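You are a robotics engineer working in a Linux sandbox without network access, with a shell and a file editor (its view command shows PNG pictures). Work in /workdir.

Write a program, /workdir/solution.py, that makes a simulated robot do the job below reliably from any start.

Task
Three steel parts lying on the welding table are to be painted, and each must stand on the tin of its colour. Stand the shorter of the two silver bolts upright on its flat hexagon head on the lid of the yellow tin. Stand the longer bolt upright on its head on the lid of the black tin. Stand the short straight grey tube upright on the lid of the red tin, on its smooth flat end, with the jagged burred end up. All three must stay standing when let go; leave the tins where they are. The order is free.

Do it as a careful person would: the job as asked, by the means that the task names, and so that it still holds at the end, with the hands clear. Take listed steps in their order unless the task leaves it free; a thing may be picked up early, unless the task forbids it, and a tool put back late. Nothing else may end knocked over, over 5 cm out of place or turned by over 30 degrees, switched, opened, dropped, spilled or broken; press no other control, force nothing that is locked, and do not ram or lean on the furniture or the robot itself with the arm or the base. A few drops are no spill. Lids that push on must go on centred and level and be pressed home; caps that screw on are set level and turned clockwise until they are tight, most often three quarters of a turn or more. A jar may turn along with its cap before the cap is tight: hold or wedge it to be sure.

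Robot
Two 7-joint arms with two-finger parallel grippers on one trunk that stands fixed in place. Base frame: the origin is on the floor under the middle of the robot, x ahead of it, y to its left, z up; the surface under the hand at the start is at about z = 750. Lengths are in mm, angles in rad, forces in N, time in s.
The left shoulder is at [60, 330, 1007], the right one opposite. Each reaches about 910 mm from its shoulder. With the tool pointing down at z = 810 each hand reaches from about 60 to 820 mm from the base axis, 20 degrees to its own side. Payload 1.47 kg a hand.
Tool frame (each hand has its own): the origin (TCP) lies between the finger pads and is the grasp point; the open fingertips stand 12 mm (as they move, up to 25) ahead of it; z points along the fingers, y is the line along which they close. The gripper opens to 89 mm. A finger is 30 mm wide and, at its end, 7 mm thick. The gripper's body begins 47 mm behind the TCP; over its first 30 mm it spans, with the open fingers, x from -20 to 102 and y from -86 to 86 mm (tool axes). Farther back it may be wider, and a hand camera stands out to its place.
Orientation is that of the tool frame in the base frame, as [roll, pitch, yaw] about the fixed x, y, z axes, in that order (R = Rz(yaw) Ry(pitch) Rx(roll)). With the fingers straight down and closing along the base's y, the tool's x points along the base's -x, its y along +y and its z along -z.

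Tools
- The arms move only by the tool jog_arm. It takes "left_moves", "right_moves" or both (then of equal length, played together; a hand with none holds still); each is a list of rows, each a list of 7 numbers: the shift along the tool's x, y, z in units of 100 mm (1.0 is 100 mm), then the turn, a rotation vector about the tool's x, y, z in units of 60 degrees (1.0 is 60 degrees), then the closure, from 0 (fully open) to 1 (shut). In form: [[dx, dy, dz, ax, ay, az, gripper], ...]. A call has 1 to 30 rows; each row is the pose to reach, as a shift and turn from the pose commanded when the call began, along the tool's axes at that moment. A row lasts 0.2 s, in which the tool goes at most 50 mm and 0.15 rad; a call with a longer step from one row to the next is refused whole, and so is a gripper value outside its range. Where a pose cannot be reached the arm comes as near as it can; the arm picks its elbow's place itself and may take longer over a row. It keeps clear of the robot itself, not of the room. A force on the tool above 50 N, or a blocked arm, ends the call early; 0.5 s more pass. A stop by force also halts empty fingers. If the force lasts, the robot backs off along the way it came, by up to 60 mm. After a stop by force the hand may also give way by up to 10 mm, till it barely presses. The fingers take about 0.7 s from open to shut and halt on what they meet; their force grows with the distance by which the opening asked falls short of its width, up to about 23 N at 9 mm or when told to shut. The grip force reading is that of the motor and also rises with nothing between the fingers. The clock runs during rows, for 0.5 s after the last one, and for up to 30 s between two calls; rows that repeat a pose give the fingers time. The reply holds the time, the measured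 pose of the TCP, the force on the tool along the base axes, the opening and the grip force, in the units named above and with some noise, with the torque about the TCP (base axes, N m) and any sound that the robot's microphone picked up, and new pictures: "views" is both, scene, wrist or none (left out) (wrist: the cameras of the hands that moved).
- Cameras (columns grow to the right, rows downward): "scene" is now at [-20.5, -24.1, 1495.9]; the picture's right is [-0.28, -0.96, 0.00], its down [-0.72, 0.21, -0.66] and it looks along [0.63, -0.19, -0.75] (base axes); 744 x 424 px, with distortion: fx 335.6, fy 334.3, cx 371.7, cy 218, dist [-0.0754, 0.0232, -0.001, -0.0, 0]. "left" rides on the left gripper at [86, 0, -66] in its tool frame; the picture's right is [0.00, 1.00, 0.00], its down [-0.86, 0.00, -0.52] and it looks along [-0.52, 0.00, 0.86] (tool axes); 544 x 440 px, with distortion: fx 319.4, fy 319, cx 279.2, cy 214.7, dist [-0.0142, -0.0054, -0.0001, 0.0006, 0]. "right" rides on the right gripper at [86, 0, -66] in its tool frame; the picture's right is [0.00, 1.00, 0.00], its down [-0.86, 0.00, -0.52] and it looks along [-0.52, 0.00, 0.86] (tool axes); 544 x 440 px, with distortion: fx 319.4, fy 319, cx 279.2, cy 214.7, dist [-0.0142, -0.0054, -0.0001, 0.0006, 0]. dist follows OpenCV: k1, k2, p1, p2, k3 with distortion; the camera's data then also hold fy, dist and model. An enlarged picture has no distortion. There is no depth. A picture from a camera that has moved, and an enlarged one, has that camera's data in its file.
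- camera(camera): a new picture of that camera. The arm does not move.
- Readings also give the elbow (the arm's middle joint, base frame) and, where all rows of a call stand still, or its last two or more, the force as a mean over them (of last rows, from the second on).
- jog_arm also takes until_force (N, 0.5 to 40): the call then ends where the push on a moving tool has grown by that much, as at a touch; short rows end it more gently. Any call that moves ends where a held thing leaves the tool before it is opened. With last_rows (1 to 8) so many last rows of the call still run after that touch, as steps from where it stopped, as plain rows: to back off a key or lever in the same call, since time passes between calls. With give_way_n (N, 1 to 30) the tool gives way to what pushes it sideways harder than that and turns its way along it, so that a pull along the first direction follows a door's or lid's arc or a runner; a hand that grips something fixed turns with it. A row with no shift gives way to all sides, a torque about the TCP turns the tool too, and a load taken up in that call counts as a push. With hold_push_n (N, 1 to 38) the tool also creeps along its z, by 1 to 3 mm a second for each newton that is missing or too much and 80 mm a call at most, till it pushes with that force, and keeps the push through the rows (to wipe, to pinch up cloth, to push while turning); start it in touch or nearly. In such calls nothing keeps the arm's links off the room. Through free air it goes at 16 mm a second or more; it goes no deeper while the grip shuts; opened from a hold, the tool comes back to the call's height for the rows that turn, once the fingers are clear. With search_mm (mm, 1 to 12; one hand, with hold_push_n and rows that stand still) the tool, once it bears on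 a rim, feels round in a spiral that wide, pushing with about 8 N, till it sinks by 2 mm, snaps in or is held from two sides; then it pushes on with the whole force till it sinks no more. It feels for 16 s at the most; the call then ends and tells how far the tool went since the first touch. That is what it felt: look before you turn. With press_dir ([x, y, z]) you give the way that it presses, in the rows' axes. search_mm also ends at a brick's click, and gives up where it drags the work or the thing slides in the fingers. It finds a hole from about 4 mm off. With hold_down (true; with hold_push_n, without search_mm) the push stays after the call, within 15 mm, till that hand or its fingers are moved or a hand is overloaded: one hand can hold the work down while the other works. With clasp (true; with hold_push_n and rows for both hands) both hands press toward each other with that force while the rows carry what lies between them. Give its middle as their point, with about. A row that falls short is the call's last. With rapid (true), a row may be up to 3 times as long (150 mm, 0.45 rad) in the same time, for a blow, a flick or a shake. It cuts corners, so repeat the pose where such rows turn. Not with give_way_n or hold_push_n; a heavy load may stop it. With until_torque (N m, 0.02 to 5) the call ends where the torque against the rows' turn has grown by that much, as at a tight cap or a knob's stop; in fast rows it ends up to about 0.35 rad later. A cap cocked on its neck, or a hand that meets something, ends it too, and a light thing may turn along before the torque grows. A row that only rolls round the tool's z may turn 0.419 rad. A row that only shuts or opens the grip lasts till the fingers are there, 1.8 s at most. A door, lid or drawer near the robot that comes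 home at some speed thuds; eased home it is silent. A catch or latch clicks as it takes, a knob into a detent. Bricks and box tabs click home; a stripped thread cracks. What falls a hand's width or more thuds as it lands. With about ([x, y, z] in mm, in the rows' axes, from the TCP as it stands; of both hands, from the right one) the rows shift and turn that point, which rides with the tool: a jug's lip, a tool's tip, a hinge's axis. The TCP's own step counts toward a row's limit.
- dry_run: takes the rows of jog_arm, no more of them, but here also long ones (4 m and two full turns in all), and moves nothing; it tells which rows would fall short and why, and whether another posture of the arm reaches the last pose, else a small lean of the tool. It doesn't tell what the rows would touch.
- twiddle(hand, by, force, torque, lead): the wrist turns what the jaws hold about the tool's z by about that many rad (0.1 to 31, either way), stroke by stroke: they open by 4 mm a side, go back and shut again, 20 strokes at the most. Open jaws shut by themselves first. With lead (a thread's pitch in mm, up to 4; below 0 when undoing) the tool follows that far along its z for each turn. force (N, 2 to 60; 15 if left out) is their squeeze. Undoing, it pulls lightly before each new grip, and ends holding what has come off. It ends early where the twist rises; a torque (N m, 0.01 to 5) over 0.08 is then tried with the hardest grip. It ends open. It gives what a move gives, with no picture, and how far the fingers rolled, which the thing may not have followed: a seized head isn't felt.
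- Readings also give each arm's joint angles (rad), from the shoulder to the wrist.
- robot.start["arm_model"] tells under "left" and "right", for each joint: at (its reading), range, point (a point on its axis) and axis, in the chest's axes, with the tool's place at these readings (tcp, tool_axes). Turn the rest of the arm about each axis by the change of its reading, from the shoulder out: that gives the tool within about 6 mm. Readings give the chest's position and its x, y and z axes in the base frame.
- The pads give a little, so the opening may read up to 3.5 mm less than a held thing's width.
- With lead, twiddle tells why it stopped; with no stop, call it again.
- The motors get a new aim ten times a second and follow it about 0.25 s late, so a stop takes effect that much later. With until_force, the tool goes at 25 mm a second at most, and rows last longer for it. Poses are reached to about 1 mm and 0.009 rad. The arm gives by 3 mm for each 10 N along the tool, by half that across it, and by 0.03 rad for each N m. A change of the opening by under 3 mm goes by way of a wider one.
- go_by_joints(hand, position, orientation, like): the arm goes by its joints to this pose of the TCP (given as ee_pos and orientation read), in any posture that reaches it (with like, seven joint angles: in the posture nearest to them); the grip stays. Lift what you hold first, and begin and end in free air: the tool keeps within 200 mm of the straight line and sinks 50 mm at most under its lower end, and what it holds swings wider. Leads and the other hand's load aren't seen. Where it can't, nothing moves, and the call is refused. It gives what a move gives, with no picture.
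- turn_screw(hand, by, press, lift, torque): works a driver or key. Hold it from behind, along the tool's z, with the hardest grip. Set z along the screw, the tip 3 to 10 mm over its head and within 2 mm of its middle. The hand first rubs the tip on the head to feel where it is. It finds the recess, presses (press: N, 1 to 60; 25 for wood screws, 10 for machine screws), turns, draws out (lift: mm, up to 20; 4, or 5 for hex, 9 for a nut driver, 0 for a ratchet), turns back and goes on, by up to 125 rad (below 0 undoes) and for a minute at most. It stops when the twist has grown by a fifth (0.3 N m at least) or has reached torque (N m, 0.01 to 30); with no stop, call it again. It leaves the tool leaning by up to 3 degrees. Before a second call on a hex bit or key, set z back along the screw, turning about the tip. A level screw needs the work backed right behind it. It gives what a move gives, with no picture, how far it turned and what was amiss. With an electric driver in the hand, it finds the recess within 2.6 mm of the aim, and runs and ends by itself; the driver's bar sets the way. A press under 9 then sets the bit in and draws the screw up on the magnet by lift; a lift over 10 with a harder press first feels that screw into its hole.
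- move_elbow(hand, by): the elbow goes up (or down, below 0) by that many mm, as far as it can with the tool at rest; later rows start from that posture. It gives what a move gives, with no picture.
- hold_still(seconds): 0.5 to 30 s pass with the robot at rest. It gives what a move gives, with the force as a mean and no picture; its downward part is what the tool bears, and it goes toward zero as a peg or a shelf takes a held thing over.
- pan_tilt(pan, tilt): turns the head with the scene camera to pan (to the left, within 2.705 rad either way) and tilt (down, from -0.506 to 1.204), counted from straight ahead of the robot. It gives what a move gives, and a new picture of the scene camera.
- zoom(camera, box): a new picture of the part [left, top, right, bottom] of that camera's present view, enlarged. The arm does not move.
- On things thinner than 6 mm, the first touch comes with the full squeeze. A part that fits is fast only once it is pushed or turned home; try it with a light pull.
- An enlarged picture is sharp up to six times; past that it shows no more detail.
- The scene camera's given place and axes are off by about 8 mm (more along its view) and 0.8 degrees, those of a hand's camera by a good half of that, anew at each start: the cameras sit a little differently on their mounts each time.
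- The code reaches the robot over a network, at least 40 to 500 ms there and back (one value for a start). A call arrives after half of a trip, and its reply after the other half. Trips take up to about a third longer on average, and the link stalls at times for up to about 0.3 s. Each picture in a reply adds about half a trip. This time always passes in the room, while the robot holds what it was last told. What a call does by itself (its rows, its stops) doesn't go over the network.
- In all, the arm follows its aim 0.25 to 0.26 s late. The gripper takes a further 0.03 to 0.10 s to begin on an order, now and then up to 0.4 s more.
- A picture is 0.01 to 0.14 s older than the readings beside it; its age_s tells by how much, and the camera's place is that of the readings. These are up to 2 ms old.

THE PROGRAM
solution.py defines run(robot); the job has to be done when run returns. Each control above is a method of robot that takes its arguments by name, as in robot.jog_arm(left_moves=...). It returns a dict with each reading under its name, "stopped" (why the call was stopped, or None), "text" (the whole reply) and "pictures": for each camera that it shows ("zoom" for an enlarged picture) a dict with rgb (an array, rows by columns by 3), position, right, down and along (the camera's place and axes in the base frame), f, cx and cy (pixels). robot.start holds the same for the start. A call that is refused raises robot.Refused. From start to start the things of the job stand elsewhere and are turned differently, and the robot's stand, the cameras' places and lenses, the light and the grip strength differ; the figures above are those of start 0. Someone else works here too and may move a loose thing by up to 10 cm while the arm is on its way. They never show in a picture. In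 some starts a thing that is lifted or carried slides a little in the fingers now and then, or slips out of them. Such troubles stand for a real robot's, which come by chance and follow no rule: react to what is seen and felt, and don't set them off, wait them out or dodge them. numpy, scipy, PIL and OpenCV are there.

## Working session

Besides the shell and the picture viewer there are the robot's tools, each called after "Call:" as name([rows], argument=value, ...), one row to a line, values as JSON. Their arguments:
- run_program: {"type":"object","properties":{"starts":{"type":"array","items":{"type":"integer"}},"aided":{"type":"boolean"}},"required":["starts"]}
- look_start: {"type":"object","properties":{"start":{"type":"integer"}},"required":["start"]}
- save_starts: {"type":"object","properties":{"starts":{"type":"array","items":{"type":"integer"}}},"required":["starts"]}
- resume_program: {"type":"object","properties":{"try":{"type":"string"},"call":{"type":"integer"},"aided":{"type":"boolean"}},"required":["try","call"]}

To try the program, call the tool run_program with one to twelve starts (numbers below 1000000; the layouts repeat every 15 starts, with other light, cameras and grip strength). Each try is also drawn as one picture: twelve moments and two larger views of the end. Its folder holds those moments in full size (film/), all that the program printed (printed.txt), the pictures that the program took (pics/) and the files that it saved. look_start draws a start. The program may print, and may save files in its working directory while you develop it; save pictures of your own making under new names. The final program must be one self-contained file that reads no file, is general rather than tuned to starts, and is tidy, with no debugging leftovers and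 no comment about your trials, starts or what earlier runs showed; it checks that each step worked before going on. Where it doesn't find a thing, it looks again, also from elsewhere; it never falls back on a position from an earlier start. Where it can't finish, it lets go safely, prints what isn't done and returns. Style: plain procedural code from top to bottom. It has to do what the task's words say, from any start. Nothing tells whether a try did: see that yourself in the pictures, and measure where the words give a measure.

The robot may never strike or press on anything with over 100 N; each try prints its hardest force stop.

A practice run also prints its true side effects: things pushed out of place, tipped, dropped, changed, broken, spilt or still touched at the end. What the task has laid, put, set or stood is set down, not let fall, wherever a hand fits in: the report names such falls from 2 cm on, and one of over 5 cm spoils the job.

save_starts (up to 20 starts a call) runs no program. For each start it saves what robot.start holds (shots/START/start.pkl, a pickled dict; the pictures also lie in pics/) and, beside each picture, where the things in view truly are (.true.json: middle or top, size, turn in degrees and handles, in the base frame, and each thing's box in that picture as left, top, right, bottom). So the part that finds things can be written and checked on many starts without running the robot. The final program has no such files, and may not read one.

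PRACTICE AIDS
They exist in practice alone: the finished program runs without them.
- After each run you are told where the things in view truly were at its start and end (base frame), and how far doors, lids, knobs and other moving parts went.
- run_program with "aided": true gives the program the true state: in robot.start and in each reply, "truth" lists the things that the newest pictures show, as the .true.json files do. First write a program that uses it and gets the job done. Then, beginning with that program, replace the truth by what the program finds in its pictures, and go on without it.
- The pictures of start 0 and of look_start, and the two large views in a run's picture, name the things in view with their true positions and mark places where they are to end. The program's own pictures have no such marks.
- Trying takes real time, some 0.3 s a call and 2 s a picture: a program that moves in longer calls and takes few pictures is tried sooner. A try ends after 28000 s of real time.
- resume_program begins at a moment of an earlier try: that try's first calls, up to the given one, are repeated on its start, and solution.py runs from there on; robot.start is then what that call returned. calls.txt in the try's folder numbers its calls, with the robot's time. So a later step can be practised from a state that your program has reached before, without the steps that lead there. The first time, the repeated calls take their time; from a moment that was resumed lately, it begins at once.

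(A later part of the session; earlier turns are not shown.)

```bash
cd /workdir; ls runs/003_start0; sed 's/the force on the tool changed.*/TOUCH/' runs/003_start0/printed.txt | cut -c1-215 | head -48; grep -v '^  \|^route\|^\.\.' runs/003_start0/printed.txt | cut -c1-130 | tail -n +14
```

```text
calls.txt
film
film.png
pics
printed.txt
rec.pkl
solution.py
route 275.0000000000002
    2.0 l swing [-0.3  -0.49  0.    2.21  0.    1.42 -1.7 ] [379.6, 429.2, 1070.1] miss [ 0.5 -0.1 -0.1] 0.003 gap 88.9 0.1 F [0.1, -1.1, 0.2] q [-0.31, -0.49, 0.01, 2.21, 0.01, 1.42, -1.7]  
route 252.6621336402202
    5.0 r swing [-0.3  -0.49 -0.    2.21 -0.    1.42 -1.35] [380.5, -428.6, 1070.6] miss [-0.6 -0.3 -0.6] 0.003 gap 89.0 0.1 F [-0.9, 0.4, -0.1] q [-0.3, -0.49, 0.0, 2.21, 0.0, 1.42, -1.35]  
plan short bolt [inf inf inf 8.3] 0.1
plantime 0.7709188461303711
route 152.65382373809118
    9.9 r swing [ 0.11  0.05 -0.    2.11  0.67  0.93 -1.67] [547.3, -178.7, 958.5] miss [-0.1 -0.1 -0.7] 0.006 gap 89.0 0.1 F [0.6, 0.2, 0.4] q [0.02, 0.05, 0.1, 2.11, 0.66, 0.93, -1.67]  
== short bolt right layover -0.0 0.7097017169336478
    12.3 r fingers [547.2, -178.9, 958.0]  gap 40.0 0.0 F [-0.2, 0.2, -0.3] q [0.02, 0.04, 0.1, 2.11, 0.66, 0.93, -1.67]  
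route 39.4408859191123
    15.5 r swing [ 0.35  0.42 -0.    1.85  0.04  0.95  0.33] [560.2, -140.2, 837.3] miss [-0.1  0.2 -0.1] 0.005 gap 40.0 0.0 F [0.9, 1.1, -0.1] q [0.35, 0.43, 0.0, 1.85, 0.04, 0.95, 0.33]  
    17.3 r jog [559.9, -139.3, 782.7] miss [ 0.2 -0.7 -0.5] 0.002 gap 40.0 0.0 F [-0.5, 0.0, 0.6] q [0.35, 0.52, 0.0, 1.88, 0.04, 0.82, 0.32]  
    20.4 r jog [560.1, -139.4, 775.4] miss [-0.2  0.1 -6.7] 0.000 gap 40.0 0.1 F [0.5, -0.9, 0.2] q [0.35, 0.53, 0.0, 1.88, 0.04, 0.81, 0.32] stopped in row 12 (right hand): TOUCH
touch True dz -1.7683085281900048
    21.4 r jog [559.9, -139.3, 777.6] miss [ 0.2 -0.1  0.3] 0.000 gap 40.0 0.1 F [-0.2, 0.3, 0.2] q [0.35, 0.53, 0.0, 1.88, 0.04, 0.81, 0.32]  
    23.2 r fingers [560.0, -139.3, 778.0]  gap 13.9 22.5 F [0.4, -0.3, 0.0] q [0.35, 0.53, 0.0, 1.88, 0.04, 0.81, 0.33]  
    24.4 r jog [559.5, -139.6, 807.3] miss [0.5 0.3 0.7] 0.002 gap 13.9 23.1 F [0.0, 0.1, -1.4] q [0.35, 0.47, 0.0, 1.87, 0.04, 0.88, 0.34]  
held lifted [0.5 1.3 0.9] 95 95.0 -90.0 13.9
route 37.169961243537955
    25.9 r jog [559.7, -139.7, 832.7] miss [-0.2  0.1 -0.4] 0.001 gap 13.9 23.0 F [1.0, -0.5, 0.0] q [0.35, 0.43, 0.0, 1.86, 0.04, 0.94, 0.34]  
    28.0 r swing [ 0.33  0.38 -0.    1.95  0.12  0.83  1.3 ] [557.4, -145.3, 831.9] miss [0.2 0.5 0.4] 0.004 gap 13.9 23.0 F [-0.5, -0.7, -0.8] q [0.34, 0.38, -0.01, 1.95, 0.12, 0.83, 1.3]  
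    29.0 r jog [558.3, -144.3, 823.9] miss [-0.7 -0.5 -0.9] 0.004 gap 13.9 22.8 F [0.4, 0.4, -0.3] q [0.34, 0.4, -0.01, 1.95, 0.12, 0.81, 1.3]  
held over [0.3 0.5 0.3] 95 94.9 -150.0 13.9
    30.4 r jog [556.3, -145.2, 822.2] miss [1.3 0.4 0.8] 0.008 gap 13.9 22.7 F [-0.9, 1.6, -0.1] q [0.33, 0.39, -0.01, 1.96, 0.13, 0.8, 1.29]  
    31.8 r jog [558.3, -145.3, 786.0] miss [-0.7  0.5  0. ] 0.005 gap 13.9 22.9 F [0.6, 0.0, -0.7] q [0.34, 0.47, -0.0, 1.97, 0.13, 0.73, 1.28]  
    35.3 r jog [558.4, -145.0, 778.0] miss [ -0.1  -0.3 -10. ] 0.000 gap 13.9 23.1 F [0.0, -0.5, 0.1] q [0.34, 0.48, -0.0, 1.97, 0.13, 0.71, 1.28] stopped in row 14 (right hand): TOUCH
touch True dz 0.0
held down [1.2 0.2 0.2] 95 94.9 -150.0 13.9
    37.7 r fingers [558.2, -145.0, 777.9]  gap 39.8 0.0 F [0.7, -0.2, 0.2] q [0.34, 0.48, -0.0, 1.97, 0.13, 0.71, 1.28]  
    39.1 r jog [559.0, -144.5, 837.5] miss [-0.8 -0.5  0.4] 0.002 gap 39.8 0.0 F [-0.1, 0.3, 0.6] q [0.34, 0.38, -0.01, 1.94, 0.12, 0.85, 1.3]  
after {'name': '40 mm hex bolt', 'centre': [556.0, -140.0, 759.0], 'size': [24.0, 21.0, 49.0], 'yaw': -150.0, 'tilt': 95, 'foot_top_z': [747.0, 771.0]}
plan short bolt [0.1 0.6 0.6 1.1] 0.1
plantime 0.2938649654388428
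    41.5 r fingers [559.0, -144.5, 837.5]  gap 88.9 0.1 F [1.3, -0.1, -1.0] q [0.34, 0.38, -0.01, 1.94, 0.12, 0.85, 1.3]  
route 43.2349958357712
    43.3 r swing [ 0.43 -0.16  0.    2.43 -0.55  0.42  0.88] [516.8, -139.6, 958.3] miss [-0.2 -0.4 -0.5] 0.008 gap 88.9 0.1 F [-0.2, 0.4, -0.6] q [0.43, -0.16, 0.0, 2.43, -0.55, 0.43, 0.87]  
== short bolt right direct 44.0 0.10994186600676321
    45.6 r fingers [516.8, -139.6, 958.2]  gap 40.1 0.0 F [0.8, -0.2, 0.6] q [0.43, -0.16, 0.0, 2.43, -0.55, 0.43, 0.87]  
route 31.490339741321762
    50.2 r swing [ 0.03  0.67 -0.    1.6   0.74  1.42 -2.39] [566.1, -156.8, 838.8] miss [-0.4 -0.  -0.1] 0.004 gap 40.1 0.1 F [0.3, -0.5, 0.6] q [0.0, 0.67, 0.04, 1.6, 0.72, 1.41, -2.37]  
    52.0 r jog [564.3, -157.0, 782.7] miss [1.4 0.2 1. ] 0.008 gap 40.1 0.1 F [-0.2, 0.0, 1.0] q [-0.0, 0.78, 0.06, 1.59, 0.72, 1.33, -2.44]  
    55.2 r jog [565.1, -157.0, 777.1] miss [-0.8  0.  -8.4] 0.002 gap 40.1 0.0 F [0.2, 0.7, 0.6] q [-0.0, 0.79, 0.06, 1.59, 0.72, 1.33, -2.44] stopped in row 12 (right hand): TOUCH
touch True dz -1.6060743751190785
    56.2 r jog [565.2, -156.9, 779.1] miss [-0.1 -0.1  0.2] 0.001 gap 40.1 0.1 F [-0.1, 0.4, -0.3] q [-0.0, 0.78, 0.06, 1.59, 0.72, 1.33, -2.44]  
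    58.2 r fingers [565.7, -156.8, 779.0]  gap 14.1 22.9 F [0.9, -0.8, 0.5] q [-0.0, 0.79, 0.06, 1.58, 0.72, 1.33, -2.44]  
    59.4 r jog [565.3, -155.9, 809.2] miss [ 0.4 -0.9 -0.2] 0.002 gap 14.1 23.5 F [-0.3, 0.0, 0.2] q [-0.01, 0.73, 0.06, 1.6, 0.71, 1.37, -2.41]  
held lifted [0.4 0.1 1. ] 95 95.0 -150.0 14.1
held lifted [0.4 0.1 1. ] 95 95.0 -150.0 14.1
refused it found no way there; nothing moved
held over [-0.1  0.6 -0.7] 3 0.3 -60.0 14.1
touch True dz 0.33821710045265263
held down [ 0.1  0.5 -0. ] 4 0.5 -60.0 14.1
after {'name': '40 mm hex bolt', 'centre': [864.0, -101.0, 874.0], 'size': [24.0, 21.0, 49.0], 'yaw': -61.0, 'tilt': 0, 'foot_top_
plan tube [1.7 2.2 2.2 1.1 2.5 3. ] 0.1
plantime 0.2822861671447754
== tube left direct 32.0 1.1396263401595463
touch True dz -4.453943817113441
held lifted [ 0.7 -0.3 -0.2] 90 90.0 -90.0 33.4
held over [ 1.1  0.1 -0.7] 0 0.3 98.0 33.4
touch True dz 0.3000000000000682
held down [ 0.2 -0.6 -0.4] 0 0.4 99.0 33.4
after {'name': 'tube stub', 'centre': [766.0, 206.0, 905.0], 'size': [34.0, 34.0, 110.0], 'yaw': 99.0, 'tilt': 0, 'foot_top_z': [8
plan long bolt [inf inf inf inf inf inf inf inf] 0.1
plantime 0.6261723041534424
== long bolt left layover -0.0 1.2983644969527675
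touch True dz -1.6278845895121776
held lifted [-0.6 -1.8  0.2] 94 94.0 -90.0 14.1
held over [ 0.6 -0.8  0. ] 93 93.9 -30.0 14.1
touch True dz 0.09999999999979536
held down [ 0.4 -1.   0.2] 94 94.1 -30.0 14.1
after {'name': '55 mm hex bolt', 'centre': [502.0, -1.0, 759.0], 'size': [24.0, 21.0, 64.0], 'yaw': -30.0, 'tilt': 94, 'foot_top_z
plan long bolt [0.1 inf 0.6 inf 0.6 inf 1.1 4.3] 0.1
plantime 0.24160242080688477
== long bolt left direct 44.0 0.06981317007977318
touch True dz -1.5447656123134266
held lifted [  1.4   1.1 -29.2] 93 94.0 -30.0 0.0
LOST
plan long bolt [0.1 inf 0.6 inf 0.6 inf 1.1 4.5] 0.1
plantime 0.2470095157623291
== long bolt left direct 44.0 0.06981317007977318
touch True dz -1.344765612313381
held lifted [0.6 0.1 0.8] 94 93.9 -30.0 14.1
held over [-0.4 -0.9 -0.5] 1 0.1 -124.0 14.1
touch True dz -0.25743663917387494
held down [-0.5  0.2  0.3] 1 0.1 -124.0 14.1
after {'name': '55 mm hex bolt', 'centre': [681.0, -38.0, 882.0], 'size': [24.0, 21.0, 64.0], 'yaw': -124.0, 'tilt': 0, 'foot_top_
```

View /workdir/runs/003_start0/film.png

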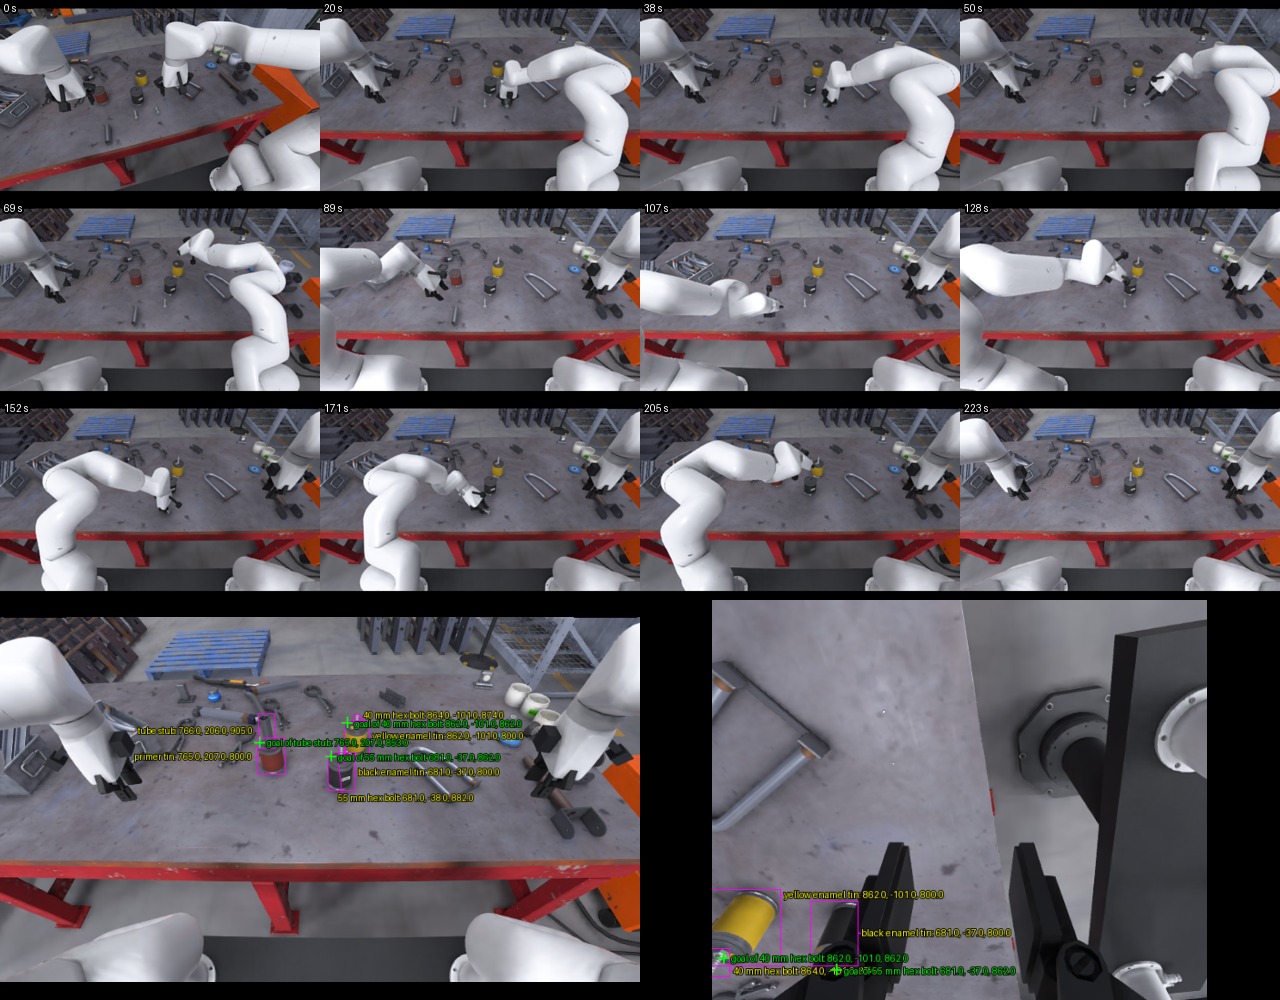

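```bash
cd /workdir; F=runs/003_start0/printed.txt; sed 's/the force on the tool changed.*/TOUCH/' $F > /tmp/p.txt; grep -B6 LOST /tmp/p.txt | cut -c1-330; echo; grep -B2 -A4 refused /tmp/p.txt | cut -c1-230; echo; grep -A14 '== tube' /tmp/p.txt | cut -c1-230; grep -c . runs/003_start0/calls.txt; ls -l --time-style=full-iso runs/003_start0 runs/003_start0/pics | awk '{print $7,$9}' | sed -n '2,12p;20p;40p;60p;80p'
```

```text
    171.2 l jog [510.2, 12.0, 777.3] miss [-0.8 -0.5 -6.3] 0.001 gap 40.0 0.1 F [-0.1, 0.2, 0.4] q [0.29, 0.7, 0.06, 1.76, 0.91, 1.11, -2.37] stopped in row 11 (left hand): TOUCH
touch True dz -1.5447656123134266
    172.2 l jog [510.0, 11.8, 780.0] miss [ 0.2  0.2 -0.5] 0.000 gap 40.0 0.1 F [-0.1, 0.7, 0.0] q [0.29, 0.69, 0.06, 1.76, 0.91, 1.11, -2.36]  
    174.0 l fingers [509.9, 11.9, 779.7]  gap 13.8 22.7 F [0.2, 0.1, -0.2] q [0.29, 0.69, 0.06, 1.76, 0.91, 1.11, -2.36]  
    175.1 l jog [509.5, 11.8, 809.2] miss [0.4 0.1 0.5] 0.001 gap 0.0 3.2 F [-0.3, 0.8, 0.5] q [0.28, 0.63, 0.06, 1.78, 0.89, 1.14, -2.32]  
held lifted [  1.4   1.1 -29.2] 93 94.0 -30.0 0.0
LOST

route 31.061916695871297
    61.8 r jog [565.2, -156.3, 960.3] miss [ 0.1  0.4 -1.1] 0.001 gap 14.1 22.7 F [0.3, -0.7, -1.2] q [-0.05, 0.52, 0.09, 1.51, 0.69, 1.6, -2.22]  
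refused it found no way there; nothing moved
    65.7 r swing [ 0.14  0.67 -0.    1.35  0.65  1.    0.13] [725.6, -137.3, 919.4] miss [-0.   0.5  0.4] 0.003 gap 14.1 22.6 F [0.3, 0.2, -1.6] q [0.14, 0.67, -0.01, 1.35, 0.66, 1.0, 0.13]  
    69.2 r swing [ 0.26  0.82 -0.01  1.2   0.58  0.41  2.38] [843.6, -112.2, 959.5] miss [-0.1 -0.4 -0.3] 0.007 gap 14.1 22.6 F [0.0, 0.2, -0.7] q [0.27, 0.82, -0.02, 1.2, 0.59, 0.4, 2.38]  
    70.4 r jog [843.6, -113.1, 937.4] miss [-0.1  0.5 -0.3] 0.005 gap 14.1 23.1 F [-0.3, 0.4, -0.8] q [0.26, 0.84, -0.0, 1.21, 0.61, 0.38, 2.35]  
held over [-0.1  0.6 -0.7] 3 0.3 -60.0 14.1

== tube left direct 32.0 1.1396263401595463
    89.4 l fingers [471.9, 218.6, 966.2]  gap 64.3 0.0 F [-0.5, 0.3, 0.4] q [-0.03, -0.08, 0.03, 2.19, 0.58, 1.2, -2.01]  
route 31.44444095683029
    94.5 l swing [ 0.27 -0.07 -0.    2.66 -1.46  0.14  1.69] [451.0, 180.4, 839.6] miss [ 0.3 -0.4  0.1] 0.006 gap 64.3 0.0 F [0.0, -0.2, 0.1] q [0.28, -0.08, -0.0, 2.66, -1.44, 0.14, 1.66]  
    96.3 l jog [452.2, 178.7, 785.3] miss [-0.9  1.3 -0.6] 0.010 gap 64.3 0.1 F [-1.3, 0.2, 0.5] q [0.27, 0.14, 0.03, 2.54, -2.02, 0.17, 2.28]  
    100.3 l jog [452.0, 179.4, 775.2] miss [ 0.2 -0.7 -3.9] 0.002 gap 64.3 0.3 F [-0.5, 0.4, 1.6] q [0.26, 0.17, 0.04, 2.52, -2.08, 0.19, 2.35] stopped in row 16 (left hand): TOUCH
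touch True dz -4.453943817113441
    101.4 l jog [451.5, 179.8, 779.8] miss [ 0.5 -0.4  0.7] 0.000 gap 64.3 0.1 F [0.0, 0.1, 0.5] q [0.26, 0.15, 0.04, 2.53, -2.05, 0.18, 2.32]  
    103.3 l fingers [451.7, 179.7, 779.9]  gap 33.4 23.1 F [0.0, -0.9, 1.3] q [0.26, 0.15, 0.04, 2.53, -2.05, 0.18, 2.32]  
    104.8 l jog [452.0, 180.0, 810.1] miss [-0.3 -0.3 -0.2] 0.001 gap 33.4 22.7 F [0.4, 0.2, -2.7] q [0.27, 0.04, 0.0, 2.58, -1.8, 0.14, 2.04]  
held lifted [ 0.7 -0.3 -0.2] 90 90.0 -90.0 33.4
route 28.704546215385072
    106.6 l jog [452.1, 178.9, 860.3] miss [-0.1  1.1 -0.2] 0.000 gap 33.4 23.2 F [0.4, 0.8, -3.5] q [0.29, -0.15, -0.0, 2.7, -1.23, 0.16, 1.48]  
    111.0 l swing [0.2  0.44 0.   1.75 1.76 0.22 1.25] [753.5, 212.8, 963.0] miss [0.  0.1 0.3] 0.005 gap 33.4 23.0 F [0.3, -0.7, -2.3] q [0.16, 0.44, 0.05, 1.75, 1.74, 0.2, 1.25]  
held over [ 1.1  0.1 -0.7] 0 0.3 98.0 33.4
147
 
00:00:00.000000000 calls.txt
15:59:22.257572205 film
00:00:00.000000000 film.png
15:59:04.455896772 pics
15:59:04.497571456 printed.txt
15:59:04.497571456 rec.pkl
15:53:03.786197021 solution.py
 
 
 
00:00:00.000000000 003_scene.png
00:00:00.000000000 037_right.png
00:00:00.000000000 082_left.png
00:00:00.000000000 125_left.png
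```

Call:
run_program(starts=[4,9,3,12], aided=true)

```text
start 4: the program ran to its end; ended at 175 s after 133 calls; force stops 0; side effects: none; picture: runs/004_start4/film.png
truly, at the start (base frame, mm): 40 mm hex bolt middle [604.0, -140.0, 759.0], turned -90.0 degrees; yellow enamel tin middle [898.0, -158.0, 800.0], turned -23.0 degrees; 55 mm hex bolt middle [612.0, 0.0, 759.0], turned -90.0 degrees; black enamel tin middle [803.0, 201.0, 800.0], turned -174.0 degrees; tube stub middle [515.0, 180.0, 767.0], turned -90.0 degrees; primer tin middle [672.0, 160.0, 800.0], turned 132.0 degrees
truly, at the end (base frame, mm): 40 mm hex bolt middle [898.0, -158.0, 874.0], turned -95.0 degrees; yellow enamel tin middle [898.0, -158.0, 800.0], turned -23.0 degrees; 55 mm hex bolt middle [804.0, 202.0, 882.0], turned -117.0 degrees; black enamel tin middle [803.0, 201.0, 800.0], turned -174.0 degrees; tube stub middle [671.0, 160.0, 905.0], turned 154.0 degrees; primer tin middle [672.0, 160.0, 800.0], turned 132.0 degrees
truly, parts that move: locking pliers lever turns from 0 (shut) to 30 (open) degrees: 0 at the start, 0 to 0 on the way, 0 at the end; locking pliers lever turns from 0 (shut) to 30 (open) degrees: 0 at the start, 0 to 0 on the way, 0 at the end; locking pliers lever turns from 0 (shut) to 30 (open) degrees: 0 at the start, 0 to 0 on the way, 0 at the end
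ght hand): the force on the tool changed by as much as was asked; the commanded pose now lies on the row's line, as far along as the tool got"]
touch True dz 0.8999999999999773
held down [ 0.2 -1.  -0.9] 0 0.2 154.0 33.3
    167.9 r fingers [660.6, 153.0, 921.2]  gap 63.9 0.0 F [0.8, 0.1, -0.2] q [0.68, 0.7, -0.04, 1.53, -0.52, 0.13, -2.52]  
    169.5 r jog [623.4, 131.4, 962.8] miss [ 0.2 -0.6  0.1] 0.001 gap 63.9 0.1 F [0.8, -0.1, 0.1] q [0.7, 0.5, -0.04, 1.73, -0.55, 0.14, -2.49]  
after {'name': 'tube stub', 'centre': [671.0, 160.0, 905.0], 'size': [34.0, 34.0, 110.0], 'yaw': 154.0, 'tilt': 0, 'foot_top_z': [850.0, 960.0]}
route 34.39787947826592
    170.6 r jog [623.0, 131.4, 1012.0] miss [0.4 0.  0.8] 0.002 gap 63.9 0.1 F [-0.3, 0.7, -0.7] q [0.63, 0.43, 0.05, 1.69, -0.48, 0.25, -2.58]  
    173.5 r swing [-0.3  -0.49 -0.    2.21 -0.    1.42 -1.35] [380.4, -428.3, 1069.5] miss [-0.7 -0.7  0.5] 0.003 gap 63.9 0.0 F [0.4, 0.1, 0.4] q [-0.3, -0.49, 0.0, 2.21, -0.0, 1.42, -1.35]  
.........................................................................................................................................................................................................................................................................................................................................................................................................................................................................................................................................................................................................................................................................................................................................................................................................................................................................................................................................................................................................................................................................................................................................................................................................................................................................................................................................................................................................................................................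...................................................................................................

start 9: the program ran to its end; ended at 297 s after 187 calls; force stops 0; side effects: none; picture: runs/004_start9/film.png
truly, at the start (base frame, mm): 40 mm hex bolt middle [454.0, -140.0, 759.0], turned -90.0 degrees; yellow enamel tin middle [816.0, -127.0, 800.0], turned 145.0 degrees; 55 mm hex bolt middle [462.0, 0.0, 759.0], turned -90.0 degrees; black enamel tin middle [551.0, -133.0, 800.0], turned 33.0 degrees; tube stub middle [365.0, 180.0, 767.0], turned -90.0 degrees; primer tin middle [512.0, 128.0, 800.0], turned 173.0 degrees; tube handle middle [633.0, -386.0, 764.0], turned -148.0 degrees
truly, at the end (base frame, mm): 40 mm hex bolt middle [818.0, -126.0, 874.0], turned -136.0 degrees; yellow enamel tin middle [816.0, -127.0, 800.0], turned 145.0 degrees; 55 mm hex bolt middle [406.0, -161.0, 759.0], turned -136.0 degrees; black enamel tin middle [551.0, -133.0, 800.0], turned 33.0 degrees; tube stub middle [516.0, 129.0, 905.0], turned 161.0 degrees; primer tin middle [512.0, 128.0, 800.0], turned 173.0 degrees; tube handle middle [633.0, -386.0, 764.0], turned -148.0 degrees
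truly, parts that move: locking pliers lever turns from 0 (shut) to 30 (open) degrees: 0 at the start, 0 to 0 on the way, 0 at the end
hand): the force on the tool changed by as much as was asked; the commanded pose now lies on the row's line, as far along as the tool got"]
touch True dz 3.3999999999999773
held down [ 3.8  2.1 -3.3] 1 0.5 160.0 33.2
    287.9 r fingers [502.2, 119.9, 924.2]  gap 63.9 0.2 F [-0.2, -0.2, -0.1] q [0.84, 0.31, -0.17, 2.04, -1.3, -0.02, -1.78]  
    289.8 r jog [467.7, 92.9, 965.3] miss [0.2 0.7 0.5] 0.000 gap 63.9 0.1 F [0.4, 0.1, -1.4] q [0.77, 0.09, -0.07, 2.23, -1.09, 0.04, -2.01]  
after {'name': 'tube stub', 'centre': [516.0, 129.0, 905.0], 'size': [34.0, 34.0, 110.0], 'yaw': 161.0, 'tilt': 0, 'foot_top_z': [850.0, 960.0]}
route 32.31905024540873
    291.8 r jog [467.4, 92.1, 1016.8] miss [ 0.3  0.8 -1.5] 0.003 gap 63.9 0.1 F [-0.2, -0.2, 0.0] q [0.74, -0.01, 0.02, 2.26, -0.63, 0.13, -2.44]  
    294.5 r swing [-0.3  -0.49 -0.    2.21  0.    1.42 -1.35] [379.4, -429.4, 1070.2] miss [ 0.5  0.4 -0.2] 0.003 gap 63.9 0.0 F [-0.1, 0.6, 0.2] q [-0.3, -0.49, 0.0, 2.21, 0.0, 1.42, -1.35]  
..................................................................................................................................................................................................................................................................................................................................................................................................................................................................................................................................................................................................................................................................................................................................................................................................................................................................................................................................................................................................................................................................................................................................................................................................................................................................................................................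..........................................................................................................................................................................................................................................

start 3: the program ran to its end; ended at 210 s after 149 calls; force stops 0; side effects: none; picture: runs/004_start3/film.png
truly, at the start (base frame, mm): 40 mm hex bolt middle [554.0, -190.0, 759.0], turned -90.0 degrees; yellow enamel tin middle [667.0, -69.0, 800.0], turned 92.0 degrees; 55 mm hex bolt middle [562.0, -50.0, 759.0], turned -90.0 degrees; black enamel tin middle [868.0, 100.0, 800.0], turned -35.0 degrees; tube stub middle [465.0, 130.0, 767.0], turned -90.0 degrees; primer tin middle [616.0, 164.0, 800.0], turned -68.0 degrees
truly, at the end (base frame, mm): 40 mm hex bolt middle [667.0, -69.0, 874.0], turned -83.0 degrees; yellow enamel tin middle [667.0, -69.0, 800.0], turned 92.0 degrees; 55 mm hex bolt middle [868.0, 101.0, 882.0], turned -121.0 degrees; black enamel tin middle [868.0, 100.0, 800.0], turned -35.0 degrees; tube stub middle [616.0, 164.0, 905.0], turned 157.0 degrees; primer tin middle [616.0, 164.0, 800.0], turned -68.0 degrees
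truly, parts that move: locking pliers lever turns from 0 (shut) to 30 (open) degrees: 0 at the start, 0 to 0 on the way, 0 at the end; locking pliers lever turns from 0 (shut) to 30 (open) degrees: 0 at the start, 0 to 0 on the way, 0 at the end; locking pliers lever turns from 0 (shut) to 30 (open) degrees: 0 at the start, 0 to 0 on the way, 0 at the end; locking pliers lever turns from 0 (shut) to 30 (open) degrees: 0 at the start, 0 to 0 on the way, 0 at the end
ht hand): the force on the tool changed by as much as was asked; the commanded pose now lies on the row's line, as far along as the tool got"]
touch True dz -0.09999999999990905
held down [0.3 0.1 0. ] 0 0.3 157.0 33.1
    202.6 r fingers [605.5, 157.0, 921.5]  gap 63.5 0.0 F [-0.7, 0.7, 1.1] q [0.78, 0.58, -0.11, 1.72, -0.69, 0.04, -2.34]  
    204.2 r jog [568.9, 132.5, 962.5] miss [0.4 0.6 0.5] 0.000 gap 63.5 0.0 F [0.1, 0.6, -0.6] q [0.78, 0.38, -0.11, 1.9, -0.72, 0.07, -2.33]  
after {'name': 'tube stub', 'centre': [616.0, 164.0, 905.0], 'size': [34.0, 34.0, 110.0], 'yaw': 157.0, 'tilt': 0, 'foot_top_z': [850.0, 960.0]}
route 32.54043043615431
    205.7 r jog [569.0, 132.4, 1013.2] miss [-0.1  0.1 -0.7] 0.002 gap 63.5 0.2 F [-0.4, -0.3, -0.1] q [0.67, 0.3, 0.04, 1.87, -0.59, 0.19, -2.48]  
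    208.1 r swing [-0.3  -0.49 -0.    2.21  0.    1.42 -1.35] [379.9, -429.1, 1070.4] miss [ 0.  -0.  -0.4] 0.004 gap 63.5 0.0 F [0.6, -0.2, 0.0] q [-0.3, -0.49, 0.0, 2.21, 0.0, 1.42, -1.35]  
............................................................................................................................................................................................................................................................................................................................................................................................................................................................................................................................................................................................................................................................................................................................................................................................................................................................................................................................................................................................................................................................................................................................................................................................................................................................................................................................................................................................................................................................................................................................................................

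start 12: the program ran to its end; ended at 242 s after 218 calls; force stops 0; side effects: none; picture: runs/004_start12/film.png
truly, at the start (base frame, mm): 40 mm hex bolt middle [404.0, -90.0, 759.0], turned -90.0 degrees; yellow enamel tin middle [613.0, -114.0, 800.0], turned 60.0 degrees; 55 mm hex bolt middle [412.0, 50.0, 759.0], turned -90.0 degrees; black enamel tin middle [780.0, -53.0, 800.0], turned 11.0 degrees; tube stub middle [315.0, 230.0, 767.0], turned -90.0 degrees; primer tin middle [647.0, 279.0, 800.0], turned 92.0 degrees; tube handle middle [583.0, -336.0, 764.0], turned -148.0 degrees
truly, at the end (base frame, mm): 40 mm hex bolt middle [613.0, -113.0, 874.0], turned -25.0 degrees; yellow enamel tin middle [613.0, -114.0, 800.0], turned 60.0 degrees; 55 mm hex bolt middle [781.0, -52.0, 882.0], turned -159.0 degrees; black enamel tin middle [780.0, -53.0, 800.0], turned 11.0 degrees; tube stub middle [315.0, 230.0, 767.0], turned -90.0 degrees; primer tin middle [647.0, 279.0, 800.0], turned 92.0 degrees; tube handle middle [583.0, -336.0, 764.0], turned -148.0 degrees; clevis arm middle [452.0, -705.0, 777.0], turned -86.0 degrees
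truly, parts that move: locking pliers lever turns from 0 (shut) to 30 (open) degrees: 0 at the start, 0 to 0 on the way, 0 at the end; locking pliers lever turns from 0 (shut) to 30 (open) degrees: 0 at the start, 0 to 0 on the way, 0 at the end; locking pliers lever turns from 0 (shut) to 30 (open) degrees: 0 at the start, 0 to 0 on the way, 0 at the end; locking pliers lever turns from 0 (shut) to 30 (open) degrees: 0 at the start, 0 to 0 on the way, 0 at the end
he force on the tool changed by as much as was asked; the commanded pose now lies on the row's line, as far along as the tool got"]
touch True dz -0.6156571726959328
held down [-0.5  0.5  1. ] 0 0.4 -25.0 14.1
    236.4 r fingers [591.5, -115.0, 891.0]  gap 40.3 0.2 F [-0.2, 0.3, -0.2] q [0.32, 0.22, 0.01, 2.18, -1.82, 0.18, -1.15]  
    237.7 r jog [548.8, -120.3, 931.3] miss [-0.3  1.4  1.4] 0.000 gap 40.3 0.1 F [-1.0, 0.0, 1.0] q [0.34, 0.0, 0.02, 2.35, -1.59, 0.19, -1.36]  
after {'name': '40 mm hex bolt', 'centre': [613.0, -113.0, 874.0], 'size': [24.0, 21.0, 49.0], 'yaw': -25.0, 'tilt': 0, 'foot_top_z': [850.0, 899.0]}
route 40.34378812398859
    238.6 r jog [547.5, -120.4, 955.8] miss [1.3 0.1 0.5] 0.002 gap 40.3 0.0 F [-0.1, -0.4, 0.6] q [0.34, -0.06, 0.02, 2.38, -1.39, 0.2, -1.57]  
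    241.1 r swing [-0.3  -0.49 -0.    2.21 -0.    1.42 -0.65] [379.8, -429.2, 1070.0] miss [0.1 0.2 0. ] 0.004 gap 40.3 0.2 F [-0.3, 0.4, -0.3] q [-0.28, -0.49, -0.01, 2.21, -0.01, 1.42, -0.64]  
............................................................................................................................................................................................................................................................................................................................................................................................................................................................................................................................................................................................................................................................................................................................................................................................................................................................................................................................................................................................................................................................................................................................................................................................................................................................................................................................................................................................................................................................................................................................................................
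```

```bash
cd /workdir; for s in 9 12; do echo START $s; sed 's/the force on the tool changed.*/TOUCH/' runs/004_start$s/printed.txt > /tmp/p$s.txt; grep -v '^  \|^route\|^\.\.\|^plantime\|^after' /tmp/p$s.txt | cut -c1-150; grep -v TOUCH /tmp/p$s.txt | grep "stopped\|\['" | cut -c1-400; done; grep -h touch runs/004_start[34]/printed.txt | cut -c1-20 | tr '\n' ' '
```

```text
START 9
plan short bolt [inf inf inf inf inf inf inf] 0.1
== short bolt right layover -20.0 3.1537122153270722
touch True dz -1.789014657305529
held lifted [ 16.1  10.6 -29.5] 95 95.0 -81.0 13.6
held over [ 16.   10.4 -30. ] 95 94.9 -81.0 0.0
LOST
MOVED short bolt {'name': '40 mm hex bolt', 'centre': [470.0, -129.0, 759.0], 'size': [24.0, 21.0, 49.0], 'yaw': -81.0, 'tilt': 95, 'foot_top_z': [741
plan short bolt [inf inf inf inf inf inf inf] 0.1
== short bolt right layover -20.0 9.465700379585504
touch True dz -1.68901465730562
held lifted [-0.8 -0.4 -0.1] 96 95.0 -67.0 13.6
held over [ -39.   -26.  -131.6] 95 94.8 -104.0 0.0
LOST
MOVED short bolt {'name': '40 mm hex bolt', 'centre': [371.0, -215.0, 759.0], 'size': [24.0, 21.0, 49.0], 'yaw': -104.0, 'tilt': 95, 'foot_top_z': [74
plan short bolt [1.5 2.  2.3 2.5 inf inf inf] 0.1
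== short bolt right direct 44.0 0.06981317007977318
touch True dz -1.5060743751190557
held lifted [-0.   0.7 -1.4] 90 94.9 -105.0 14.1
held over [-1.1  0.8 -3. ] 5 0.3 -135.0 14.1
touch True dz 1.327010988377765
held down [ 0.9  0.2 -0.8] 5 0.0 -135.0 14.1
plan long bolt [8.8 8.8 inf inf 8.6 8.6 9.5 9.5] 0.1
== long bolt left layover -20.0 2.560348197502525
touch True dz -1.9115113677206637
held lifted [  3.5  19.2 -29.4] 93 94.0 60.0 0.1
LOST
MOVED long bolt {'name': '55 mm hex bolt', 'centre': [465.0, 19.0, 759.0], 'size': [24.0, 21.0, 64.0], 'yaw': 60.0, 'tilt': 93, 'foot_top_z': [747.0, 
plan long bolt [inf 8.7 inf inf inf 5.9 inf 3.3] 0.1
== long bolt left layover 20.0 5.668395229430983
touch True dz -1.7890016832413949
held lifted [-59.7 -76.5 -30.3] 93 94.0 61.0 0.1
LOST
MOVED long bolt {'name': '55 mm hex bolt', 'centre': [404.0, -56.0, 759.0], 'size': [24.0, 21.0, 64.0], 'yaw': 61.0, 'tilt': 93, 'foot_top_z': [747.0,
plan long bolt [ inf  inf  inf  inf  inf  inf 10.3  8.9] 0.1
== long bolt left layover -20.0 1.9921300104829975
touch True dz -1.8115113677207546
held lifted [0.2 0.  0.6] 94 94.0 62.0 13.5
held over [ 0.3 -0.1 -1.1] 94 94.3 -29.0 13.5
touch True dz 1.8000000000000682
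held down [ 0.  -0.2 -0.5] 93 93.7 -28.0 13.5
plan long bolt [0.1 1.  0.6 1.9 0.6 0.8 1.1 1.2] 0.1
== long bolt left direct 44.0 0.13962634015954636
touch True dz -1.6447656123133356
held lifted [  1.2  -0.8 -29.6] 93 94.0 -33.0 0.0
LOST
plan long bolt [0.1 1.8 0.6 2.2 0.6 2.3 1.1 2.7] 0.1
== long bolt left direct 44.0 0.13962634015954636
touch True dz -1.2447656123133584
held lifted [-0.8 -0.1  0.3] 94 93.9 -34.0 14.1
held over [   2.1 -106.5 -104.7] 93 94.0 -136.0 0.1
LOST
MOVED long bolt {'name': '55 mm hex bolt', 'centre': [406.0, -161.0, 759.0], 'size': [24.0, 21.0, 64.0], 'yaw': -136.0, 'tilt': 93, 'foot_top_z': [741
plan tube [0.1 1.6 2.2 0.6 2.1 0.6 2.6 1.1] 0.1
== tube right direct 44.0 0.06981317007977318
touch True dz -3.9826081729762564
held lifted [0.2 0.3 0.3] 90 89.9 -90.0 33.2
held over [ 3.6  2.  -2.1] 0 0.1 161.0 33.2
touch True dz 3.3999999999999773
held down [ 3.8  2.1 -3.3] 1 0.5 160.0 33.2
    28.5 r jog [456.6, -139.3, 810.5] miss [-0.1 -0.2 99.5] 0.001 gap 0.0 20.8 F [0.5, 0.4, -0.3] q [0.39, 0.08, 0.06, 2.54, -0.4, 0.3, -2.32] stopped in row 1 (right hand): the held thing left the tool; the commanded pose is now the measured one ['stopped in row 1 (right hand): the held thing left the tool; the commanded pose is now the measured one']
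    59.7 r swing [ 0.5  -0.18  0.    2.4  -0.29  1.02 -1.06] [410.5, -193.3, 911.4] miss [-0.  -0.1 -0.5] 0.004 gap 0.0 21.8 F [0.8, 0.0, 0.0] q [0.49, -0.18, 0.02, 2.4, -0.29, 1.02, -1.06] stopped (right hand): the held thing left the tool; the commanded pose is now the measured one ['heard: thud', 'stopped (right hand): the held thing left the tool; the commanded pose is now the measured one']
    238.0 l jog [394.8, -66.8, 883.9] miss [ 0.  -1.6  0.3] 0.002 gap 0.1 9.2 F [-1.2, -0.2, -0.4] q [1.17, 0.6, -0.01, 1.57, -0.66, 1.53, 2.38]  ['heard: thud']
    239.0 l swing [ 0.79  0.33 -0.    1.96  1.22  0.19  1.75] [394.9, -67.0, 884.2] miss [144.5 -47.8  56.7] 1.906 gap 0.1 20.6 F [0.1, -0.1, -0.8] q [1.17, 0.6, -0.01, 1.57, -0.66, 1.53, 2.38] stopped (left hand): the held thing left the tool; the commanded pose is now the measured one ['stopped (left hand): the held thing left the tool; the commanded pose is now the measured one']
START 12
plan long bolt [1.  0.4 1.4 1.5 2.3 1.  2.  1.5] 0.1
== long bolt right direct 44.0 0.2792526803190927
touch True dz -1.5447656123134266
held lifted [  2.6   0.  -28.9] 93 94.0 -93.0 0.1
LOST
plan long bolt [1.  0.4 1.5 1.6 1.6 0.9 2.1 1.4] 0.1
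== long bolt right direct 44.0 0.2792526803190927
touch True dz -1.4447656123134038
held lifted [ 0.4 -0.6  0.2] 94 93.9 -94.0 13.9
refused it found no way there; nothing moved
held over [ -70.1  103.2 -161. ] 93 8.6 -126.0 0.0
LOST
MOVED long bolt {'name': '55 mm hex bolt', 'centre': [683.0, 84.0, 759.0], 'size': [24.0, 21.0, 64.0], 'yaw': -126.0, 'tilt': 93, 'foot_top_z': [741.0
plan long bolt [inf inf inf inf inf inf inf inf] 0.1
== long bolt left layover -20.0 2.561975039705076
touch True dz -1.7115113677207319
held lifted [ 1.  -0.   0.2] 94 93.9 -120.0 13.9
held over [ 0.2 -1.  -0.7] 93 94.3 179.0 13.9
touch True dz 0.900000000000091
held down [ 0.3 -1.1 -0.6] 94 94.3 180.0 13.9
plan long bolt [0.6 0.4 0.6 8.1 6.5 0.8 1.1 1.3] 0.1
== long bolt right direct 44.0 0.2792526803190927
touch True dz -1.5447656123134266
held lifted [ 0.6 -0.1  0.5] 94 94.0 -174.0 14.0
refused it found no way there; nothing moved
held over [-0.1  1.1 -0.3] 2 0.2 -158.0 14.0
touch True dz 0.7548423210060946
held down [ 0.7  0.9 -0.9] 2 0.3 -159.0 14.0
plan tube [inf 0.1 inf 0.6 inf 1.1 inf 1.9] 0.1
== tube right direct 44.0 0.13962634015954636
refused it found no way there; nothing moved
refused it found no way there; nothing moved
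refused it found no way there; nothing moved
TRAVEL FAILED
plan tube [inf 0.1 inf 0.6 inf 1.1 inf 1.9] 0.1
== tube right direct 44.0 0.13962634015954636
refused it found no way there; nothing moved
refused it found no way there; nothing moved
refused it found no way there; nothing moved
TRAVEL FAILED
plan tube [inf 0.1 inf 0.6 inf 1.1 inf 1.9] 0.1
== tube right direct 44.0 0.13962634015954636
refused it found no way there; nothing moved
refused it found no way there; nothing moved
refused it found no way there; nothing moved
TRAVEL FAILED
plan tube [inf 0.1 inf 0.6 inf 1.1 inf 1.9] 0.1
== tube right direct 44.0 0.13962634015954636
refused it found no way there; nothing moved
refused it found no way there; nothing moved
refused it found no way there; nothing moved
TRAVEL FAILED
plan tube [inf 0.1 inf 0.6 inf 1.1 inf 1.9] 0.1
== tube right direct 44.0 0.13962634015954636
refused it found no way there; nothing moved
refused it found no way there; nothing moved
refused it found no way there; nothing moved
TRAVEL FAILED
plan short bolt [inf inf inf inf 4.3 5.4 1.2 2.3] 0.1
== short bolt left direct 32.0 1.1396263401595463
touch True dz -1.5653940073907506
held lifted [ 44.2  69.1 -29.3] 95 95.0 -95.0 0.0
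LOST
MOVED short bolt {'name': '40 mm hex bolt', 'centre': [448.0, -21.0, 759.0], 'size': [24.0, 21.0, 49.0], 'yaw': -95.0, 'tilt': 95, 'foot_top_z': [747.
plan short bolt [inf 9.3 inf inf 5.3 4.5 2.5 2.4] 0.1
== short bolt right direct 32.0 1.1396263401595463
touch True dz -1.6653940073907734
held lifted [ 0.4 -0.1  0.7] 95 95.0 -95.0 14.2
held over [  22.1  -46.3 -157.6] 95 95.0 177.0 0.0
LOST
MOVED short bolt {'name': '40 mm hex bolt', 'centre': [471.0, -69.0, 759.0], 'size': [24.0, 21.0, 49.0], 'yaw': 177.0, 'tilt': 95, 'foot_top_z': [741.
plan short bolt [inf 0.4 inf 0.8 inf 1.2 3.2 2. ] 0.1
== short bolt right direct 44.0 0.13962634015954636
touch True dz -1.7060743751191012
held lifted [  2.3  -7.7 -29. ] 95 95.0 174.0 7.3
held over [ -1.   -8.6 -47.4] 95 95.2 174.0 0.0
LOST
MOVED short bolt {'name': '40 mm hex bolt', 'centre': [473.0, -77.0, 759.0], 'size': [24.0, 21.0, 49.0], 'yaw': 174.0, 'tilt': 95, 'foot_top_z': [741.
plan short bolt [inf 0.1 inf 0.8 inf 0.7 2.8 1.4] 0.1
== short bolt right direct 44.0 0.13962634015954636
touch True dz -1.306074375119124
held lifted [-0.1 -0.8  0.7] 95 94.9 166.0 14.1
held over [-0.5  0.2  0.5] 0 0.1 -25.0 14.1
touch True dz -0.6156571726959328
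held down [-0.5  0.5  1. ] 0 0.4 -25.0 14.1
    43.3 r swing [ 0.28  0.66 -0.    1.43  0.94  0.57  1.8 ] [746.7, -38.1, 934.6] miss [ 20.8 -32.2   4.9] 0.398 gap 0.0 16.7 F [-0.5, -1.4, 0.0] q [0.32, 0.72, -0.05, 1.3, 0.82, 0.81, 1.61] stopped (right hand): the held thing left the tool; the commanded pose is now the measured one ['stopped (right hand): the held thing left the tool; the commanded pose is now the measured one']
    188.4 r jog [465.9, -24.4, 938.1] miss [-1.3  1.8 -3.3] 0.001 gap 0.0 17.3 F [-0.3, -0.8, 0.4] q [0.42, 0.62, 0.09, 1.29, 0.3, 1.78, -2.57] stopped in row 5 (right hand): the held thing left the tool; the commanded pose is now the measured one ['stopped in row 5 (right hand): the held thing left the tool; the commanded pose is now the measured one']
    205.8 r jog [472.3, -88.1, 826.6] miss [ -3.1  -0.8 106.7] 0.010 gap 0.0 15.9 F [-0.5, -0.5, 1.7] q [0.24, 0.23, 0.02, 2.36, 1.37, 0.82, -2.4] stopped in row 2 (right hand): the held thing left the tool; the commanded pose is now the measured one ['stopped in row 2 (right hand): the held thing left the tool; the commanded pose is now the measured one']
touch True dz -1.911 touch True dz 0.0 touch True dz -1.344 touch True dz -0.305 touch True dz -1.789 touch True dz 0.2000 touch True dz -1.506 touch True dz -0.514 touch True dz -3.782 touch True dz -4.182 touch True dz -0.099 touch True dz -1.968 touch True dz -0.099 touch True dz -1.506 touch True dz -0.014 touch True dz -1.727 touch True dz -0.100 touch True dz -1.444 touch True dz 0.3094 touch True dz -3.782 touch True dz 0.8999 
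```

```bash
cd /workdir; for s in 3 4; do grep  '^held over\|^==' runs/004_start$s/printed.txt | cut -c1-60 | paste - -; done; for s in 3 4 9 12; do grep -m1 'fingers.*gap 1[34]' runs/004_start$s/printed.txt | cut -c1-100; done; echo; grep -h -B2 'held lifted.*-[23][0-9]\.[0-9]\]' /tmp/p9.txt /tmp/p12.txt | sed 's/ q \[[^]]*\]//' | cut -c1-150; grep -A8 -m1 '== tube' /tmp/p12.txt | cut -c1-220
```

```text
== long bolt left layover -20.0 2.3299542437931313	held over [ 0.7 -0.5  0.1] 93 94.1 0.0 13.9
== long bolt left direct 44.0 0.13962634015954636	held over [-1.  -0.6  0.2] 1 0.0 -122.0 14.0
== short bolt left layover -20.0 1.5207408594180964	held over [-0.5 -0.6 -0.2] 95 95.0 -150.0 13.9
== short bolt right direct 44.0 0.13962634015954636	held over [0.1 1.1 0.8] 1 0.2 -83.0 13.8
== tube right direct 44.0 0.06981317007977318	held over [   9.5   -1.7 -203.1] 90 90.1 -90.0 0.0
== tube right direct 44.0 0.06981317007977318	held over [ 0.6 -0.3 -0.2] 0 0.0 157.0 33.1
== short bolt right layover -0.0 0.7424592745829408	held over [-0.6 -0.9  0.4] 95 94.9 -150.0 13.9
== short bolt right direct 44.0 0.13962634015954636	held over [0.2 0.4 0.1] 1 0.1 -94.0 14.1
== long bolt left layover -0.0 1.3634045249029012	held over [-0.3  0.1  0.2] 94 93.9 150.0 13.8
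== long bolt left direct 44.0 0.13962634015954636	held over [ 0.6  0.9 -0.7] 1 0.1 -116.0 14.2
== tube right direct 44.0 0.06981317007977318	held over [ 1.1 -0.6 -0.8] 0 0.0 154.0 33.3
    20.5 l fingers [561.4, -50.8, 779.6]  gap 13.9 27.8 F [-0.5, -0.3, 1.1] q [0.68, 0.65, -0.0, 1.7
    19.5 r fingers [609.7, -140.6, 777.8]  gap 13.9 27.3 F [-0.2, -0.1, -0.4] q [0.32, 0.66, 0.0, 1.
    25.4 r fingers [456.6, -139.9, 780.3]  gap 14.4 26.2 F [0.6, -0.7, 2.1] q [0.42, 0.18, 0.01, 2.5
    17.9 r fingers [426.9, 48.7, 779.3]  gap 13.7 21.9 F [0.3, -0.3, 0.3] q [0.56, 1.04, 0.06, 1.09,

    25.4 r fingers [456.6, -139.9, 780.3]  gap 14.4 26.2 F [0.6, -0.7, 2.1]  
    26.9 r jog [456.5, -139.5, 810.0] miss [ 0.1 -0.4  0.3] 0.001 gap 13.6 0.0 F [0.4, -0.6, -0.1]  
held lifted [ 16.1  10.6 -29.5] 95 95.0 -81.0 13.6
--
    122.1 l fingers [463.8, -1.5, 779.8]  gap 14.1 27.2 F [-0.4, -0.4, 1.1]  
    123.6 l jog [463.3, -1.7, 809.5] miss [0.5 0.2 0.3] 0.000 gap 0.1 19.7 F [-0.2, -0.5, 0.2]  
held lifted [  3.5  19.2 -29.4] 93 94.0 60.0 0.1
--
    148.5 l fingers [473.0, 14.1, 780.7]  gap 0.1 21.0 F [0.1, -0.1, -0.1]  
    149.8 l jog [471.7, 15.6, 811.3] miss [ 1.3 -1.5 -0.6] 0.000 gap 0.1 20.9 F [-0.2, 0.3, -0.3]  
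held lifted [-59.7 -76.5 -30.3] 93 94.0 61.0 0.1
--
    211.2 l fingers [396.7, -67.2, 779.4]  gap 13.8 26.6 F [0.6, 0.7, -0.2]  
    212.7 l jog [396.5, -67.4, 809.3] miss [0.2 0.2 0.1] 0.000 gap 0.0 2.9 F [0.0, -0.4, -0.9]  
held lifted [  1.2  -0.8 -29.6] 93 94.0 -33.0 0.0
--
    17.9 r fingers [426.9, 48.7, 779.3]  gap 13.7 21.9 F [0.3, -0.3, 0.3]  
    19.1 r jog [425.3, 47.7, 808.5] miss [1.6 1.  0.8] 0.001 gap 0.1 16.5 F [0.2, 0.8, -0.3]  
held lifted [  2.6   0.  -28.9] 93 94.0 -93.0 0.1
--
    162.2 l fingers [421.3, -89.9, 781.2]  gap 0.0 16.0 F [0.6, -0.1, -0.2]  
    163.4 l jog [421.1, -90.0, 810.7] miss [0.2 0.1 0.5] 0.000 gap 0.0 15.5 F [0.9, 0.4, 0.0]  
held lifted [ 44.2  69.1 -29.3] 95 95.0 -95.0 0.0
== tube right direct 44.0 0.13962634015954636
    118.2 r fingers [308.0, 190.9, 965.5]  gap 63.8 0.2 F [0.2, 0.1, -0.4] q [1.09, 0.07, 0.02, 2.16, 0.38, 0.4, -0.6]  
route 46.67717272997238
refused it found no way there; nothing moved
    120.5 r swing [ 1.24  0.31  0.01  1.96 -0.32  0.69  0.75] [270.4, 204.3, 884.6] miss [-0.4  0.6  0.9] 0.004 gap 63.8 0.0 F [-0.1, 0.5, -0.4] q [1.23, 0.3, 0.02, 1.96, -0.32, 0.69, 0.75]  
refused it found no way there; nothing moved
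    122.3 r swing [ 1.32  0.42  0.01  1.86 -0.67  0.83  1.42] [281.7, 211.1, 864.7] miss [-0.  -0.2 -0.2] 0.003 gap 63.8 0.0 F [0.6, -0.3, 0.0] q [1.3, 0.42, 0.02, 1.86, -0.68, 0.83, 1.42]  
refused it found no way there; nothing moved
TRAVEL FAILED
```

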